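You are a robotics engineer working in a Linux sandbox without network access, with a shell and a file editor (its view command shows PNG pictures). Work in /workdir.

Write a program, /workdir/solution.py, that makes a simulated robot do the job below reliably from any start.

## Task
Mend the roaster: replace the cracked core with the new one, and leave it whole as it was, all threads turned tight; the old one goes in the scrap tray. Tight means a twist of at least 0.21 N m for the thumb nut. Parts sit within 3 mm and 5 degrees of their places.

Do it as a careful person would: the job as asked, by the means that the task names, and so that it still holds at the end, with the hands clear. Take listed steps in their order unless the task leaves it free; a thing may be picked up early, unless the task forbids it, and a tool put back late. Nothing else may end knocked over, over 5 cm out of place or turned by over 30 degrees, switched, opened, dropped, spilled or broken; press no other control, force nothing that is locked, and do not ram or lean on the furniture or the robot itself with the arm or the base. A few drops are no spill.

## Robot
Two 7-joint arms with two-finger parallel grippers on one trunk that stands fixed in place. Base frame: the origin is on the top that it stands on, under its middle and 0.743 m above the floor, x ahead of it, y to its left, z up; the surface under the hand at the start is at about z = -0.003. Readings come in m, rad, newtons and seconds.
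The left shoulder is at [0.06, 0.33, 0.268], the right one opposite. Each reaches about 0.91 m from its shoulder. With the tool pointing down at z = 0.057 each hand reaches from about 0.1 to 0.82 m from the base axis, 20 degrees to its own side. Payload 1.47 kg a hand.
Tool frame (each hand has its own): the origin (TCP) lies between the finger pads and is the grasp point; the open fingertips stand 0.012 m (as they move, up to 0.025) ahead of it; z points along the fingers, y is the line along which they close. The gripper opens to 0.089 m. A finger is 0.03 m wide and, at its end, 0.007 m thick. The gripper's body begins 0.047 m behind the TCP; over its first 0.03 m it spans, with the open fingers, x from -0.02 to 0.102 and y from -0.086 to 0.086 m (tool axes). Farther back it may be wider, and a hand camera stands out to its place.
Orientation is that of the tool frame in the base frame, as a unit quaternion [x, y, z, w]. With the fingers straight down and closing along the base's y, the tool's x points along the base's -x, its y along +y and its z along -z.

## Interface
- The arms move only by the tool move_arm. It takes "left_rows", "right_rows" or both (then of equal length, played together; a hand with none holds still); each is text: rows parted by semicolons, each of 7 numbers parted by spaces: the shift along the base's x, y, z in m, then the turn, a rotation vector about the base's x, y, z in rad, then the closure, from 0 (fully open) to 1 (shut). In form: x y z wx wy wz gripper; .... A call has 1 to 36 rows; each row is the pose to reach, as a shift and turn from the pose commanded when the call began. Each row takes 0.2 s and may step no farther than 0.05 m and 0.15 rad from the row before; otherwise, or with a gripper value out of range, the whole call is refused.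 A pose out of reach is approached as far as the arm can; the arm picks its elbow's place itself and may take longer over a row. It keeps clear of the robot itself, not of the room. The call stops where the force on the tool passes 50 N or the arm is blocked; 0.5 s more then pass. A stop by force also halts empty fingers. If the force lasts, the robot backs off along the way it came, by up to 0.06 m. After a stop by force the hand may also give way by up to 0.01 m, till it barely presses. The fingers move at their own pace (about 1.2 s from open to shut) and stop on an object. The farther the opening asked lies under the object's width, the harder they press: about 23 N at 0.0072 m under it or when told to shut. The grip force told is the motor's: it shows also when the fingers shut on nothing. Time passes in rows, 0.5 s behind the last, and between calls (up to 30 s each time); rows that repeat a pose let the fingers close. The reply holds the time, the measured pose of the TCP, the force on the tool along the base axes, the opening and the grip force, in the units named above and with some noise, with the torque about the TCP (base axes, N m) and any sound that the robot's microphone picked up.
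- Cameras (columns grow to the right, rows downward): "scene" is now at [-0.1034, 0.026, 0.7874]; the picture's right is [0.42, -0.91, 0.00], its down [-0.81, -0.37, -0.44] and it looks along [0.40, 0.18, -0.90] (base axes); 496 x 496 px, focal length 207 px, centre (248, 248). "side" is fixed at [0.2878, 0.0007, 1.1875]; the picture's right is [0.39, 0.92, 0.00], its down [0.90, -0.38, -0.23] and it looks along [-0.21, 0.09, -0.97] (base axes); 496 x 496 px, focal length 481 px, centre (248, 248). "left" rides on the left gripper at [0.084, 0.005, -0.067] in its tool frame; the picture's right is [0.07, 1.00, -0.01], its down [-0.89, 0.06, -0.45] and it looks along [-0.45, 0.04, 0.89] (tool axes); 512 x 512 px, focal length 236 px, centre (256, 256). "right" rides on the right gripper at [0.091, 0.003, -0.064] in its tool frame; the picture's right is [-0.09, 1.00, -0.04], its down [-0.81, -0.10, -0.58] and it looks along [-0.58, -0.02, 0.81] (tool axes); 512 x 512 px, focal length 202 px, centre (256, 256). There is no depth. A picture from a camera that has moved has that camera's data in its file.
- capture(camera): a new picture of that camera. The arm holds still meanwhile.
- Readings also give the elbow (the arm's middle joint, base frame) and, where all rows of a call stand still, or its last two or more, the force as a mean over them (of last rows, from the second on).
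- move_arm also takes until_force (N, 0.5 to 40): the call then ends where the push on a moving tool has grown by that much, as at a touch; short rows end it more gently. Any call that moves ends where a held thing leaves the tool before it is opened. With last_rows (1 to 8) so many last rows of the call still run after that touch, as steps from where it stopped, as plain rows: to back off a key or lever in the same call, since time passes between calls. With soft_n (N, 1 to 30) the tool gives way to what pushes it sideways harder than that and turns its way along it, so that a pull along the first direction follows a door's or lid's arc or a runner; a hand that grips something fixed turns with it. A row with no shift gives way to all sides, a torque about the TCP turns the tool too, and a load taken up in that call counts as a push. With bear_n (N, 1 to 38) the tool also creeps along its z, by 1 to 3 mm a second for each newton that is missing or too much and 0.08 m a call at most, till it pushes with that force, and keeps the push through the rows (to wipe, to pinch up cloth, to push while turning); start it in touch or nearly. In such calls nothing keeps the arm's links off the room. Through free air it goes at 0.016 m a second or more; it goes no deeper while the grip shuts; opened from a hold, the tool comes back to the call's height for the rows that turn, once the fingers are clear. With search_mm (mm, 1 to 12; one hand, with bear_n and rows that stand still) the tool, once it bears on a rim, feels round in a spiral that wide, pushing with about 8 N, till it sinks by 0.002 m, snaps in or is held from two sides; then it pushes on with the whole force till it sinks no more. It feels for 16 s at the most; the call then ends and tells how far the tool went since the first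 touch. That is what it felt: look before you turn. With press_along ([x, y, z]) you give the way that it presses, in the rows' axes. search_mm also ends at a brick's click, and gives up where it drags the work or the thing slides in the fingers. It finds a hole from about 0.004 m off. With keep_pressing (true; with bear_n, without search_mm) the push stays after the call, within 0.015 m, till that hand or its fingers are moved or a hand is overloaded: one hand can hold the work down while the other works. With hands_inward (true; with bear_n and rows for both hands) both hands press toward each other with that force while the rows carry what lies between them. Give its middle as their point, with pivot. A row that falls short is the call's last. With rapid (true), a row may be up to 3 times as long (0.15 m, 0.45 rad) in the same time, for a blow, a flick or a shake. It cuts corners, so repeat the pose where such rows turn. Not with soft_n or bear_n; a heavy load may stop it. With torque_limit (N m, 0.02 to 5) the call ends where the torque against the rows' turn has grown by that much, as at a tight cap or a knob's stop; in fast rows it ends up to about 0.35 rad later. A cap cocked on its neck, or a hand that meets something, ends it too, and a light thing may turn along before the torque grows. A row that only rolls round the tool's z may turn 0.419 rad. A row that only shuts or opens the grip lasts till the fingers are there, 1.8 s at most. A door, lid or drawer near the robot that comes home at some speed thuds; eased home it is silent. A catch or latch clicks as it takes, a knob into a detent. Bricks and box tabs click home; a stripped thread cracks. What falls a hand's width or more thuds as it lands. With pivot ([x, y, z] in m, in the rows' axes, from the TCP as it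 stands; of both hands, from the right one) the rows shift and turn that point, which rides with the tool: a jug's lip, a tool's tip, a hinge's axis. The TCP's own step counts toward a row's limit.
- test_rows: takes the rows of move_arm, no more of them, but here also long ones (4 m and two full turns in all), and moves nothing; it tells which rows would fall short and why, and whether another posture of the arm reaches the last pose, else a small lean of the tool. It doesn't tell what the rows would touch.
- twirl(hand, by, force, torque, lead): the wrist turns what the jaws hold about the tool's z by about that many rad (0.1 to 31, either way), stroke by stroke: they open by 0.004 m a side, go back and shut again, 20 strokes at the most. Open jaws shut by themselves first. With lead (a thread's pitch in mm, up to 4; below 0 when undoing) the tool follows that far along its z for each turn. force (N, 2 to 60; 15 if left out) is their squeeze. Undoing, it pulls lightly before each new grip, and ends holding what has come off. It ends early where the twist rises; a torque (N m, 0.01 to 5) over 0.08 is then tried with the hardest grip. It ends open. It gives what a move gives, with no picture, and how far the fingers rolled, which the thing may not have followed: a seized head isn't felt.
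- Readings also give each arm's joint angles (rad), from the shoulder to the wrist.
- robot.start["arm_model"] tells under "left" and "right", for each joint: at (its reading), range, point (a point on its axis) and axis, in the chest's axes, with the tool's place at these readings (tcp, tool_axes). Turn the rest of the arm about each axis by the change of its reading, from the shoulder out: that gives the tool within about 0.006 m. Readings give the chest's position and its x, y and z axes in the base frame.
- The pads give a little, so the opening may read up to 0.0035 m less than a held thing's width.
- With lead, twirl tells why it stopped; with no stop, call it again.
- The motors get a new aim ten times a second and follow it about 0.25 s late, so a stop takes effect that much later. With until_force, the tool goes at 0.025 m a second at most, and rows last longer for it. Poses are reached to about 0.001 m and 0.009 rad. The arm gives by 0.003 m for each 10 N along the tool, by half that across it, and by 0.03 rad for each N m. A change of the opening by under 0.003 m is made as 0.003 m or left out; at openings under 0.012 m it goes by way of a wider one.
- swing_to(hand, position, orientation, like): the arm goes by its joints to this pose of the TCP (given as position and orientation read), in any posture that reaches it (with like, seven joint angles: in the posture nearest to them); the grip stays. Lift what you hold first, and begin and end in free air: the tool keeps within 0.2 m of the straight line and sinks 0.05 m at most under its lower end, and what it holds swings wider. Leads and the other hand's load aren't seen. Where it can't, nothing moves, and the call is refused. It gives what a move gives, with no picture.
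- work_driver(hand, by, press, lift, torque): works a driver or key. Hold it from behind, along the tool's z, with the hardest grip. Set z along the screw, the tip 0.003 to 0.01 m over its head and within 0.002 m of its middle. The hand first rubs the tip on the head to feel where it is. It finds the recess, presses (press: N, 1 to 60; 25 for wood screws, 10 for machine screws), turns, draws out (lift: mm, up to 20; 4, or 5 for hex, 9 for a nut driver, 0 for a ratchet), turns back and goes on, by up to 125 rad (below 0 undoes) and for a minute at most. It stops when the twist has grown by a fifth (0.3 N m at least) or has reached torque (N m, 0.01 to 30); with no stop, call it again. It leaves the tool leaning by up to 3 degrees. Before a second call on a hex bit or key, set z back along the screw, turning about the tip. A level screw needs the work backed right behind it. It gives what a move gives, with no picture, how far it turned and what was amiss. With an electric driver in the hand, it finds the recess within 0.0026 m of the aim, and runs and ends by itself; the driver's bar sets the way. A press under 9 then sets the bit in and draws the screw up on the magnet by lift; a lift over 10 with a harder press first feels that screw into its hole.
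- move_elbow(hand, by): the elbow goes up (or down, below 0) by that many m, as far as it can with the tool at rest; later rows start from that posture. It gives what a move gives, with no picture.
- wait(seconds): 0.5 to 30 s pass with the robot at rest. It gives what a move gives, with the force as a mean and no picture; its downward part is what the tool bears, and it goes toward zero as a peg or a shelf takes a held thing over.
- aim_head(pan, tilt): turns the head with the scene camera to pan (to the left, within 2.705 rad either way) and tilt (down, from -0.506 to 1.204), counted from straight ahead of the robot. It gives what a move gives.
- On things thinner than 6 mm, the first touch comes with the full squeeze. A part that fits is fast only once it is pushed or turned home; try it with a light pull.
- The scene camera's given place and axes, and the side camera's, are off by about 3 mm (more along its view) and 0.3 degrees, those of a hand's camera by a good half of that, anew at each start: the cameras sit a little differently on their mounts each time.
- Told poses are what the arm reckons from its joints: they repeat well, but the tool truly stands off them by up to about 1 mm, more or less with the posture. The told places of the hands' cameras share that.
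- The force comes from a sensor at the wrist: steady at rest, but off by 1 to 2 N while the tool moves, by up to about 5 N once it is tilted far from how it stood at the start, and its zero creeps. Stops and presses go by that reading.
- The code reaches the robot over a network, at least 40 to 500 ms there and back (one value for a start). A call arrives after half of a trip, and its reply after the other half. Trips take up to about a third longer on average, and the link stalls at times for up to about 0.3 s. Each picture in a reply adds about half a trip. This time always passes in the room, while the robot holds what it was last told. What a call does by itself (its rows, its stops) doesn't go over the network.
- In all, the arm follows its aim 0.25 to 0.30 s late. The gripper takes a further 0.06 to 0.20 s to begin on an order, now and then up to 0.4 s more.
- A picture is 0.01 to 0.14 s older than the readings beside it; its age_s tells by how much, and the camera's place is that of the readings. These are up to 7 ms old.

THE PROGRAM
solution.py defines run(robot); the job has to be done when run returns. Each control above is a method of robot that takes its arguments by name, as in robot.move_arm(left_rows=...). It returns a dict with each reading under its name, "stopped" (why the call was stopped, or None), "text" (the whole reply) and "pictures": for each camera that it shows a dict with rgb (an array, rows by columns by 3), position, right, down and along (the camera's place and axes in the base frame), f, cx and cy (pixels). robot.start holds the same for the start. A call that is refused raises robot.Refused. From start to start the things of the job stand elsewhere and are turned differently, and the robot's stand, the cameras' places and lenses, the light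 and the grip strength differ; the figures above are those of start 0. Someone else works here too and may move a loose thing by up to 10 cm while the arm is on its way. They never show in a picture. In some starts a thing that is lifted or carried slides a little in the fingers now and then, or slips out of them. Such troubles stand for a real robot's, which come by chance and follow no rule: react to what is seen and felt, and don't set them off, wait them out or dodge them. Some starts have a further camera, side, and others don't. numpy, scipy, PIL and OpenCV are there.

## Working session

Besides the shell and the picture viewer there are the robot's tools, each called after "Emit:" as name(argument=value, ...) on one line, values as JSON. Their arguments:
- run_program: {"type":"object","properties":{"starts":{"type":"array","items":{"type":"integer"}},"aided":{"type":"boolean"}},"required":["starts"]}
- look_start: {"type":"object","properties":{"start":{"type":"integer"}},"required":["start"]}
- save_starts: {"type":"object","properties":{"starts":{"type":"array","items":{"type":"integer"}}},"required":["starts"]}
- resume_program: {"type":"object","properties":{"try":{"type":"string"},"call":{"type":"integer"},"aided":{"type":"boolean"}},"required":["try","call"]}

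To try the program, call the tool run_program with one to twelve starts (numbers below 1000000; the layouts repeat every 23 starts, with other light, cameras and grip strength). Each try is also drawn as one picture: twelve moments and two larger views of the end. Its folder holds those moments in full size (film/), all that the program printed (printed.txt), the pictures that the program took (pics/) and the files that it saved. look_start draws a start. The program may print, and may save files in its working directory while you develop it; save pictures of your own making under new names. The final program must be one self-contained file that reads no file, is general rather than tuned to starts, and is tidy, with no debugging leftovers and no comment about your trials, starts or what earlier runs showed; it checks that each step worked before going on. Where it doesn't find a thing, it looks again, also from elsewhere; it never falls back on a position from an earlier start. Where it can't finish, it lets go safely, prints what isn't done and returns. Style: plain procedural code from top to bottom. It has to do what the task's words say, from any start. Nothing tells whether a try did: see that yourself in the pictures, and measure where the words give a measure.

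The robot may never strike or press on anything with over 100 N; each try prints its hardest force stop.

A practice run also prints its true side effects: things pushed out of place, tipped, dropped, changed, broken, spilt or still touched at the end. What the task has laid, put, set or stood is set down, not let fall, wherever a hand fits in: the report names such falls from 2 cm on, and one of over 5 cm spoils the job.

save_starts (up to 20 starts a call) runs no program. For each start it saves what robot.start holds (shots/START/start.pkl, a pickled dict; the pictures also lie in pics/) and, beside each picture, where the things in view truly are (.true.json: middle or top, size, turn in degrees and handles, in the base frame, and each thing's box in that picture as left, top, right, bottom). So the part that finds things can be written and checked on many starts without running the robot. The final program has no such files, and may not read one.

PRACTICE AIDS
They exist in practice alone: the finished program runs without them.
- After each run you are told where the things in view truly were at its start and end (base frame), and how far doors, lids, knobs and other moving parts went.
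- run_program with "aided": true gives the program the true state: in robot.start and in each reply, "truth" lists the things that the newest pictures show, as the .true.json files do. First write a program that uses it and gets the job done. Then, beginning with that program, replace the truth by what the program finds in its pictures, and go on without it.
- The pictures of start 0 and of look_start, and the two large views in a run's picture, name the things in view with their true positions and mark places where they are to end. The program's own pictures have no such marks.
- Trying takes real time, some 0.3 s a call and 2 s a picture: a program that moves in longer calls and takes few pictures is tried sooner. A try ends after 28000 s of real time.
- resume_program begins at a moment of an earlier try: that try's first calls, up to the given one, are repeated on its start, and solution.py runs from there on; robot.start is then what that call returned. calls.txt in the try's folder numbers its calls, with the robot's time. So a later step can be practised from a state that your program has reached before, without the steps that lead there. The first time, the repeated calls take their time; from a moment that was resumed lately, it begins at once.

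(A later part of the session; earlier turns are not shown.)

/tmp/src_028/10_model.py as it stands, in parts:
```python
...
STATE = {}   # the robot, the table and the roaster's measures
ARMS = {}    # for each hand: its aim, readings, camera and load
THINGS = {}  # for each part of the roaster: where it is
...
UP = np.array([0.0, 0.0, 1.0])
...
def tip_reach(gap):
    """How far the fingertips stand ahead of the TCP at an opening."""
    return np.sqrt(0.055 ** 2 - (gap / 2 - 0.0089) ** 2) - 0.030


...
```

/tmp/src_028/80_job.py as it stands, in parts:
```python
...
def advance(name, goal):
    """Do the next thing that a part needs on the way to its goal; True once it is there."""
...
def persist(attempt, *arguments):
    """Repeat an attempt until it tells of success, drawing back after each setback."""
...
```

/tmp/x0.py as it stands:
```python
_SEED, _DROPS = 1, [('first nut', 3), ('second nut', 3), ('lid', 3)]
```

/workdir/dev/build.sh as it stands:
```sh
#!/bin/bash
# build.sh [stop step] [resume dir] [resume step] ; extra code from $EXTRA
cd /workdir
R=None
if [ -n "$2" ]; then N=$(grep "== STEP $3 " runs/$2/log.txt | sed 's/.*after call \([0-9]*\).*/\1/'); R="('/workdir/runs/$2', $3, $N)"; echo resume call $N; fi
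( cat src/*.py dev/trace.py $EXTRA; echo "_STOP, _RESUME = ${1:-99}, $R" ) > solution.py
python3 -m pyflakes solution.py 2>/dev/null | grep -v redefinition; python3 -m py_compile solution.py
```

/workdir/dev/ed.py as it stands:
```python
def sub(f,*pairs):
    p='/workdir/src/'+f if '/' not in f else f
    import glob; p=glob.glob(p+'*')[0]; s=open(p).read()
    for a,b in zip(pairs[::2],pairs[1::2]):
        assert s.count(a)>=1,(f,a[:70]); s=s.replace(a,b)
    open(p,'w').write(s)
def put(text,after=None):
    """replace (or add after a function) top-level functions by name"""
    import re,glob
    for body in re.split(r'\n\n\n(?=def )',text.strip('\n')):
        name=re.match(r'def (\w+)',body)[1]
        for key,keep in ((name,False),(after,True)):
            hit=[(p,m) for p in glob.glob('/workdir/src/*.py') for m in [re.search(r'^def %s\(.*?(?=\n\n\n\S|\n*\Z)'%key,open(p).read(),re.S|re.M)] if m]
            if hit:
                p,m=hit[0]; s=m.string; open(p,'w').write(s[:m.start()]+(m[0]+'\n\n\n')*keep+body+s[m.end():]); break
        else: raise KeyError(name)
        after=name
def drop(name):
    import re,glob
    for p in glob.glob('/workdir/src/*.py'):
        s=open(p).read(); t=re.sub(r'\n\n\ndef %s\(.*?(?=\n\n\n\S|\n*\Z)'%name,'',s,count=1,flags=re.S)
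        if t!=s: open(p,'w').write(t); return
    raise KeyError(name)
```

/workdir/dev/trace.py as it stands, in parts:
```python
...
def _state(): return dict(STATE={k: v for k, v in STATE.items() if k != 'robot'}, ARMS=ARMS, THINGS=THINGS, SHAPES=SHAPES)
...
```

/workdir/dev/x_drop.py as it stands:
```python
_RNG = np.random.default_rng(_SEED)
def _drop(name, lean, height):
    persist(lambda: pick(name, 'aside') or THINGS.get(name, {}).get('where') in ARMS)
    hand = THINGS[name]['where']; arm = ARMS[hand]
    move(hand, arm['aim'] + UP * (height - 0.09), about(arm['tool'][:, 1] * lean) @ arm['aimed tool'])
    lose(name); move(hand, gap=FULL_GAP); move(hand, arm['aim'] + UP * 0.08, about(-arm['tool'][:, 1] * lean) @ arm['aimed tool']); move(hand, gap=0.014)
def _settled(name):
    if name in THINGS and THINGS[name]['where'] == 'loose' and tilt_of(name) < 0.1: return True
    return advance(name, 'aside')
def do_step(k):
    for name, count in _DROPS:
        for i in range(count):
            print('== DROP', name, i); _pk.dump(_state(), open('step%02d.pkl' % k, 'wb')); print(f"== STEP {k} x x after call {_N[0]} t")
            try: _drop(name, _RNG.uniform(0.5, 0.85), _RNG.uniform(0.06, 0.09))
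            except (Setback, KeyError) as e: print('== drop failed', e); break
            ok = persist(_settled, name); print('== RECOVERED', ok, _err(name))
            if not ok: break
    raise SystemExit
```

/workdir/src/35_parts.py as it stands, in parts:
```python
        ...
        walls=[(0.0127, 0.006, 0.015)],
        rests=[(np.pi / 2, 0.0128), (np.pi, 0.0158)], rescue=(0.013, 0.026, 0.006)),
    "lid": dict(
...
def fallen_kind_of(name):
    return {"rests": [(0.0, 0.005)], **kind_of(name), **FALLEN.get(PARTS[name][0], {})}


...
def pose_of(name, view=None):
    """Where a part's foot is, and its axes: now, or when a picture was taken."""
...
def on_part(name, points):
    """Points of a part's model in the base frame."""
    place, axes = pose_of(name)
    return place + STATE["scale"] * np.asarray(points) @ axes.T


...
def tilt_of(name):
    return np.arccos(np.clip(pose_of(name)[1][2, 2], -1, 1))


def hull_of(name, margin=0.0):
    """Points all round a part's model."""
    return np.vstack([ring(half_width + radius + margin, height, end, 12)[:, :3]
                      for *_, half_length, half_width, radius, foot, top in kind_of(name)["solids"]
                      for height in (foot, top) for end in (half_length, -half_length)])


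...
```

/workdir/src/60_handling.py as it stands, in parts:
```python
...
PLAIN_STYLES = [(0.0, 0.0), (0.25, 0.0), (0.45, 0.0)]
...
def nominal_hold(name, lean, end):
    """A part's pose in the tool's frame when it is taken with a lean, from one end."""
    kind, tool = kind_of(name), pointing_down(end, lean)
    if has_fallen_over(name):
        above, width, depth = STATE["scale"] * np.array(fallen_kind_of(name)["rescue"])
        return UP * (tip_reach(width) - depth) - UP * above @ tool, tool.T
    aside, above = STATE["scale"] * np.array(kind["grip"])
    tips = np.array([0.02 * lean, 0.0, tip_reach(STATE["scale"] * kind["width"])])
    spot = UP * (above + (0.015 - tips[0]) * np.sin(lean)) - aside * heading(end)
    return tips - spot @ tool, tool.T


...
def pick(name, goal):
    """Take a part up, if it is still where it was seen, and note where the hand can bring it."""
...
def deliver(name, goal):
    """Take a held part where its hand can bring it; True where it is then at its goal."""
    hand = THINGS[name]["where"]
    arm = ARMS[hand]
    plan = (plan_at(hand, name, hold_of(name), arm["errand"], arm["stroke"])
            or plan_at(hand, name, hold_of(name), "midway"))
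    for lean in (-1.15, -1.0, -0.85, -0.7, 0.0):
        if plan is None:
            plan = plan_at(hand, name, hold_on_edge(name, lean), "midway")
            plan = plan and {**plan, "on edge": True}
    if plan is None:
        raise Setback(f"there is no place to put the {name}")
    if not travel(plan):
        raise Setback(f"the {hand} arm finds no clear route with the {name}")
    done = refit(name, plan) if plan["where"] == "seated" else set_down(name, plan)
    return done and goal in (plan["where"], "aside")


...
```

```bash
cd /workdir && grep -v "^#\|STEP\|None room" runs/029_start3/log.txt | cut -c1-120 | head -120
```

```text
== DROP first nut 0
  plan left loose room 0.025 lean 0.00 stroke 0.0 [0.295,0.045,-0.003]
   fit first nut loose 0.84 d[0.1,1.6,-0.] err[0.2,0.1,-0.1] tilt 0/0.0
   fit first nut loose 0.81 d[0.,-0.1,0.4] err[0.2,0.,0.4] tilt 0/0.0
Setback: the first nut has left the left hand.
== LOST first nut [0.295,0.046,0.087] [([-0.004, -0.155, 0.005], 0), ([0.295, 0.046, 0.095], 1)]
== drop failed 'first nut'
== DROP second nut 0
  plan left loose room 0.025 lean 0.00 stroke 0.0 [-0.005,-0.155,-0.003]
   fit second nut loose 0.96 d[0.9,0.1,0.1] err[0.3,0.1,0.1] tilt 0/0.0
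   fit second nut loose 0.96 d[-0.,-0.,0.6] err[0.3,0.,0.7] tilt 0/0.0
== LOST second nut [-0.018,-0.155,0.091] [([-0.015, -0.154, 0.098], 32), ([0.315, 0.026, 0.005], 0)]
   find second nut True [-0.0188,-0.1536,-0.0028] err[0.2,-0.6,0.2] tilt 0/0.0
   fit second nut loose 0.92 d[0.,0.,0.1] err[0.2,-0.5,0.2] tilt 0/0.0
== RECOVERED True err[0.2,-0.5,0.2] tilt 0/0.0
== DROP second nut 1
  plan left loose room 0.025 lean 0.00 stroke 0.0 [-0.019,-0.154,-0.003]
   fit second nut loose 0.94 d[0.4,0.2,-0.1] err[0.6,-0.3,0.1] tilt 0/0.0
   fit second nut loose 0.85 d[-0.1,-0.1,0.4] err[0.6,-0.5,0.5] tilt 0/0.0
== LOST second nut [-0.027,-0.145,0.077] [([-0.025, -0.147, 0.085], 26), ([0.315, 0.026, 0.005], 0)]
   find second nut True [0.3156,0.0257,-0.0028] err[0.6,-0.3,0.2] tilt 0/0.0
   fit second nut loose 0.94 d[0.,-0.,0.1] err[0.6,-0.3,0.3] tilt 0/0.0
== RECOVERED True err[0.6,-0.3,0.3] tilt 0/0.0
== DROP second nut 2
  plan left loose room 0.025 lean 0.00 stroke 0.0 [0.316,0.026,-0.003]
   fit second nut loose 0.97 d[0.4,-0.1,-0.1] err[1.,-0.4,0.3] tilt 0/0.0
   fit second nut loose 0.93 d[-0.2,0.,0.2] err[0.8,-0.4,0.5] tilt 0/0.0
== LOST second nut [0.316,0.006,0.078] [([-0.03, -0.146, 0.005], 0), ([0.316, 0.012, 0.084], 45)]
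   find second nut False  
   fallen second nut None  err[1.4,-0.1,15.6] tilt 180/179.1
  plan left loose room 0.022 lean 2.72 stroke 0.0 [0.32,-0.043,0.013]
   fit second nut loose 0.79 d[-0.4,-0.9,0.6] err[1.,-1.,16.2] tilt 180/179.3
   fit second nut loose 0.79 d[-0.1,0.5,0.6] err[1.,-0.5,16.8] tilt 180/179.2
Setback: the fingers met something above the second nut.
  plan left loose room 0.023 lean 2.71 stroke 0.0 [0.32,-0.043,0.014]
   fit second nut loose 0.78 d[0.,0.1,0.2] err[1.,-0.4,17.] tilt 180/179.1
   fit second nut loose 0.78 d[-0.1,-0.1,-0.2] err[0.9,-0.5,16.9] tilt 180/179.2
Setback: the fingers met something above the second nut.
  plan left loose room 0.024 lean 2.71 stroke 0.0 [0.32,-0.043,0.014]
   fit second nut loose 0.82 d[-0.2,0.,0.1] err[0.7,-0.4,17.] tilt 180/179.2
   fit second nut loose 0.76 d[0.2,-0.4,-0.6] err[0.9,-0.8,16.5] tilt 180/179.6
Setback: the fingers met something above the second nut.
  plan left loose room 0.023 lean 2.72 stroke 0.0 [0.32,-0.044,0.013]
   fit second nut loose 0.83 d[-0.1,-0.1,-0.] err[0.8,-0.9,16.5] tilt 180/179.3
   fit second nut loose 0.80 d[-0.1,0.4,0.6] err[0.7,-0.5,17.] tilt 180/179.2
Setback: the fingers met something above the second nut.
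  plan left loose room 0.023 lean 2.71 stroke 0.0 [0.32,-0.043,0.014]
   fit second nut loose 0.79 d[0.,-0.1,-0.3] err[0.8,-0.6,16.7] tilt 180/179.2
   fit second nut loose 0.79 d[-0.,0.4,0.6] err[0.8,-0.2,17.3] tilt 180/179.2
Setback: the fingers met something above the second nut.
  plan left loose room 0.023 lean 2.71 stroke 0.0 [0.32,-0.043,0.014]
   fit second nut loose 0.80 d[-0.3,-0.3,-0.3] err[0.5,-0.5,17.] tilt 180/179.2
   fit second nut loose 0.80 d[0.1,0.,-0.] err[0.6,-0.5,17.] tilt 180/179.4
Setback: the fingers met something above the second nut.
  plan left loose room 0.023 lean 2.71 stroke 0.0 [0.32,-0.043,0.014]
   fit second nut loose 0.80 d[0.3,0.1,0.2] err[0.9,-0.4,17.1] tilt 180/179.6
   fit second nut loose 0.79 d[0.2,0.1,0.1] err[1.,-0.3,17.3] tilt 180/179.5
Setback: the fingers met something above the second nut.
  plan left loose room 0.023 lean 2.71 stroke 0.0 [0.32,-0.043,0.014]
   fit second nut loose 0.78 d[-0.2,-0.1,-0.3] err[0.9,-0.4,17.] tilt 180/179.5
   fit second nut loose 0.78 d[-0.,0.1,0.2] err[0.9,-0.2,17.2] tilt 180/179.5
Setback: the fingers met something above the second nut.
== RECOVERED False err[0.9,-0.2,17.2] tilt 180/179.5
== DROP lid 0
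  plan left loose room 0.025 lean 0.00 stroke 0.0 [0.295,0.18,-0.003]
   fit lid loose 0.87 d[1.9,-1.5,-0.1] err[1.3,-0.8,-0.4] tilt 0/0.0
   fit lid loose 0.85 d[-0.1,0.1,0.4] err[1.2,-0.7,0.] tilt 0/0.0
== LOST lid [0.276,0.201,0.069] [([0.284, 0.193, 0.085], 40)]
   find lid True [0.3154,0.2152,-0.003] err[0.4,-1.8,0.] tilt 0/0.0
   fit lid loose 0.83 d[0.,0.,0.1] err[0.4,-1.8,0.1] tilt 0/0.0
   fallen lid None  err[0.4,-1.8,0.1] tilt 0/0.0
   find lid True [0.3162,0.2162,-0.0027] err[1.2,-0.8,0.3] tilt 0/0.0
   fit lid loose 0.81 d[-0.,0.,0.1] err[1.2,-0.8,0.4] tilt 0/0.0
   fallen lid None  err[1.2,-0.8,0.4] tilt 0/0.0
== RECOVERED True err[1.2,-0.8,0.4] tilt 0/0.0
== DROP lid 1
  plan left loose room 0.025 lean 0.00 stroke 0.0 [0.316,0.216,-0.003]
   fit lid loose 0.83 d[-0.1,-0.,-0.5] err[1.1,-0.8,-0.1] tilt 0/0.0
   fit lid loose 0.85 d[0.1,0.1,0.1] err[1.2,-0.7,0.] tilt 0/0.0
== LOST lid [0.286,0.228,0.087] [([0.297, 0.224, 0.102], 44)]
   find lid True [0.322,0.2637,-0.0032] err[2.,-1.3,-0.2] tilt 0/0.0
   fit lid loose 0.83 d[0.,0.,-0.2] err[2.1,-1.3,-0.4] tilt 0/0.0
   find lid True [0.3217,0.2645,-0.0028] err[1.7,-0.5,0.2] tilt 0/0.0
   fit lid loose 0.78 d[-0.,0.,0.] err[1.7,-0.5,0.3] tilt 0/0.0
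   fallen lid None  err[1.7,-0.5,0.3] tilt 0/0.0
== RECOVERED True err[1.7,-0.5,0.3] tilt 0/0.0
== DROP lid 2
  plan left loose room 0.024 lean 0.00 stroke 0.0 [0.322,0.264,-0.003]
   fit lid loose 0.83 d[0.3,-0.2,-0.3] err[1.9,-0.7,-0.] tilt 0/0.0
   fit lid loose 0.85 d[0.,-0.,0.1] err[2.,-0.8,0.] tilt 0/0.0
== LOST lid [0.297,0.275,0.089] [([0.306, 0.271, 0.106], 35)]
   find lid True [0.3193,0.2281,-0.0032] err[1.3,-0.9,-0.2] tilt 0/0.0
   fit lid loose 0.83 d[0.,-0.,-0.2] err[1.4,-1.,-0.4] tilt 0/0.0
   fallen lid None  err[1.4,-1.,-0.4] tilt 0/0.0
   find lid True [0.3194,0.229,-0.0031] err[1.4,-0.,-0.1] tilt 0/0.0
   fit lid loose 0.83 d[0.,-0.,-0.] err[1.4,-0.,-0.1] tilt 0/0.0
== RECOVERED True err[1.4,-0.,-0.1] tilt 0/0.0
```

```bash
cd /workdir && cat > /tmp/e.py <<'E'
exec(open('/workdir/dev/ed.py').read())
sub('60','''        above, width, depth = STATE["scale"] * np.array(fallen_kind_of(name)["rescue"])
        return UP * (tip_reach(width) - depth) - UP * above @ tool, tool.T
''','''        above, width, depth = STATE["scale"] * np.array(fallen_kind_of(name)["rescue"])
        (place, axes), slant = pose_of(name), lean + tilt_of(name)
        height = place[2] + above * axes[2, 2] - on_part(name, hull_of(name))[:, 2].min()
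        depth = min(depth, (height - 0.002 - 0.012 * abs(np.sin(slant))) / np.cos(slant))
        return UP * (tip_reach(width) - depth) - UP * above @ tool, tool.T
''','(-1.15, -1.0, -0.85, -0.7, 0.0)','(-1.25, -1.1, -0.95, -0.8, 0.0)')
sub('35','rescue=(0.013, 0.026, 0.006)','rescue=(0.015, 0.026, 0.005)')
sub('/workdir/dev/x_drop.py','''    persist(lambda: pick(name, 'aside') or THINGS.get(name, {}).get('where') in ARMS)
''','''    PLAIN_STYLES.reverse()
    try: persist(lambda: (pick(name, 'aside') if name in THINGS else advance(name, 'aside')) or THINGS.get(name, {}).get('where') in ARMS)
    finally: PLAIN_STYLES.reverse()
''','''_pk.dump(_state(), open('step%02d.pkl' % k, 'wb'))''','''k += 1; _pk.dump(_state(), open('step%02d.pkl' % k, 'wb'))''')
E
python3 /tmp/e.py; echo "_SEED, _DROPS = 2, [('first nut', 2), ('second nut', 2), ('lid', 3)]" > /tmp/x0.py; EXTRA="/tmp/x0.py dev/x_drop.py" dev/build.sh 99 019_start3 4
cat > dev/drop.sh <<'E'
#!/bin/bash
grep -v "^#.*[0-9] *$\|^#.*captu\|STEP\|None room\|^#.*TOUCH\|^#.*until\|^#.*swing\|^#.*t[0-9]*/" /workdir/runs/$(printf %03d $1)_start$2/log.txt | sed 's/first nut/N1/; s/second nut/N2/; s/ stroke 0.0//; s/ loose//' | awk '{k=$1 $2 $3; if ($1=="fit" && $3>0.72 && $NF ~ /^0\//) next; print}' | cut -c1-${3:-100}
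E
chmod +x dev/drop.sh
```

```text
resume call 203
```

Emit:
resume_program(try="019_start3", call=203, aided=true)

```text
start 3: the program ran to its end; ended at 901 s after 296 calls; force stops 0; side effects: none; picture: runs/030_start3/film.png
truly, at the start (base frame, m): roaster base middle [0.187, -0.129, 0.091], turned -65.0 degrees; new core middle [0.052, 0.123, 0.061], turned -75.0 degrees; roaster jacket middle [0.193, -0.127, 0.111], turned -65.0 degrees; clamp yoke middle [0.193, -0.127, 0.167], turned -65.0 degrees; roaster lid middle [0.193, -0.127, 0.205], turned -65.0 degrees; thumb nut middle [0.16, -0.059, 0.181], turned -65.0 degrees; thumb nut middle [0.225, -0.194, 0.181], turned -65.0 degrees; scrap tray top [0.157, -0.508, 0.001], turned -80.0 degrees; leaflet middle [0.451, -0.252, 0.122], turned -97.0 degrees; scrap tray middle [0.157, -0.508, 0.011], turned -80.0 degrees
truly, at the end (base frame, m): roaster base middle [0.187, -0.129, 0.091], turned -65.0 degrees; new core middle [0.052, 0.123, 0.061], turned -75.0 degrees; roaster jacket middle [0.193, -0.127, 0.111], turned -65.0 degrees; clamp yoke middle [0.18, 0.066, 0.003], turned -136.0 degrees; roaster lid middle [0.272, 0.191, 0.016], turned -81.0 degrees; thumb nut middle [-0.072, -0.192, 0.005], turned -143.0 degrees; thumb nut middle [0.24, 0.052, 0.009], turned 25.0 degrees; cracked core middle [0.193, -0.127, 0.091], turned -65.0 degrees; scrap tray top [0.157, -0.508, 0.001], turned -80.0 degrees; wire basket middle [0.492, 0.238, 0.061], turned -105.0 degrees
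```

```bash
cd /workdir && dev/drop.sh 30 3 | head -130
```

```text
== DROP N1 0
  plan left room 0.025 lean 0.45 [0.295,0.045,-0.003]
== LOST N1 [0.278,0.046,0.069] [([-0.004, -0.155, 0.005], 0), ([0.282, 0.046, 0.077], 34)]
   find N1 True [0.2762,0.0453,-0.0025] err[1.2,-0.7,0.5] tilt 0/0.0
== RECOVERED True err[1.,-0.7,0.7] tilt 0/0.0
== DROP N1 1
  plan left room 0.025 lean 0.45 [0.276,0.045,-0.002]
== LOST N1 [0.253,0.045,0.068] [([-0.004, -0.155, 0.005], 0), ([0.257, 0.046, 0.074], 45)]
   find N1 False  
   fallen N1 None  
   find N1 False  
   fallen N1 None  
   find N1 False  
   fallen N1 None  
   find N1 False  
   fallen N1 None  
   find N1 False  
   fallen N1 None  
   find N1 False  
   fallen N1 None  
   find N1 False  
   fallen N1 None  
Setback: the N1 is nowhere to be seen.
   find N1 False  
   fallen N1 None  
   find N1 False  
   fallen N1 None  
   find N1 False  
   fallen N1 None  
   find N1 False  
   fallen N1 None  
   find N1 False  
   fallen N1 None  
   find N1 False  
   fallen N1 None  
   find N1 False  
   fallen N1 None  
   find N1 False  
   fallen N1 None  
Setback: the N1 is nowhere to be seen.
== RECOVERED False 
== DROP N2 0
  plan left room 0.025 lean 0.45 [-0.005,-0.155,-0.003]
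== LOST N2 [-0.024,-0.163,0.086] [([-0.02, -0.16, 0.092], 41), ([0.24, 0.052, 0.009], 42)]
#406 736.4 move_ l [-0.0069,-0.1559,0.1112] y-2.75 F[0.3,1.1,-0.] Mz0.04 g0.0889/0   {'heard': 'thud
   find N2 False  
   fallen N2 None  err[0.6,-1.1,17.] tilt 180/177.4
  plan left room 0.025 lean 2.72 [-0.077,-0.179,0.014]
   fit N2 0.75 d[-0.8,0.8,0.1] err[-0.2,-0.3,17.1] tilt 180/179.7
   fit N2 0.74 d[0.2,0.,0.] err[-0.1,-0.3,17.2] tilt 180/179.7
  plan left midway room 0.011 lean 1.25 [-0.04,-0.105,-0.003]
Setback: the left arm finds no clear route with the N2.
  plan left midway room 0.011 lean 1.25 [-0.04,-0.105,-0.003]
Setback: the left arm finds no clear route with the N2.
  plan left midway room 0.014 lean 1.10 [-0.04,-0.105,-0.003]
Setback: the left arm finds no clear route with the N2.
  plan left midway room 0.011 lean 1.25 [-0.04,-0.105,-0.003]
Setback: the left arm finds no clear route with the N2.
  plan left midway room 0.011 lean 1.25 [-0.04,-0.105,-0.003]
Setback: the left arm finds no clear route with the N2.
  plan left midway room 0.004 lean 1.25 [-0.04,-0.105,-0.003]
Setback: the left arm finds no clear route with the N2.
  plan left midway room 0.011 lean 1.25 [-0.04,-0.105,-0.003]
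Setback: the left arm finds no clear route with the N2.
  plan left midway room 0.011 lean 1.25 [-0.04,-0.105,-0.003]
Setback: the left arm finds no clear route with the N2.
== RECOVERED False err[0.1,-0.2,17.1] tilt 180/179.8
== DROP lid 0
Setback: the N2 has left the left hand.
== LOST N2 [-0.078,-0.178,0.104] [([-0.072, -0.192, 0.005], 0), ([0.24, 0.052, 0.009], 42)]
  plan left room 0.025 lean 0.45 [0.295,0.18,-0.003]
== LOST lid [0.285,0.154,0.066] [([0.288, 0.163, 0.082], 33)]
   find lid True [0.2743,0.1998,-0.0032] err[-0.7,-0.2,-0.2] tilt 0/0.0
   find lid True [0.2756,0.1987,-0.0031] err[0.6,-1.3,-0.1] tilt 0/0.0
== RECOVERED True err[0.6,-1.3,-0.1] tilt 0/0.0
== DROP lid 1
  plan left room 0.025 lean 0.45 [0.276,0.199,-0.003]
== LOST lid [0.295,0.22,0.085] [([0.288, 0.213, 0.101], 34)]
   find lid True [0.2683,0.1685,-0.0031] err[0.3,-1.5,-0.1] tilt 0/0.0
   find lid True [0.2673,0.1704,-0.0029] err[-0.7,0.4,0.1] tilt 0/0.0
== RECOVERED True err[-0.6,0.4,0.1] tilt 0/0.0
== DROP lid 2
  plan left room 0.025 lean 0.45 [0.267,0.17,-0.003]
== LOST lid [0.268,0.137,0.072] [([0.268, 0.149, 0.087], 40)]
   find lid True [0.2724,0.1912,-0.0029] err[0.4,0.2,0.1] tilt 0/0.0
   fallen lid None  err[0.4,0.2,0.2] tilt 0/0.0
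   find lid True [0.2721,0.1913,-0.0029] err[0.1,0.3,0.1] tilt 0/0.0
== RECOVERED True err[0.1,0.3,0.1] tilt 0/0.0
```

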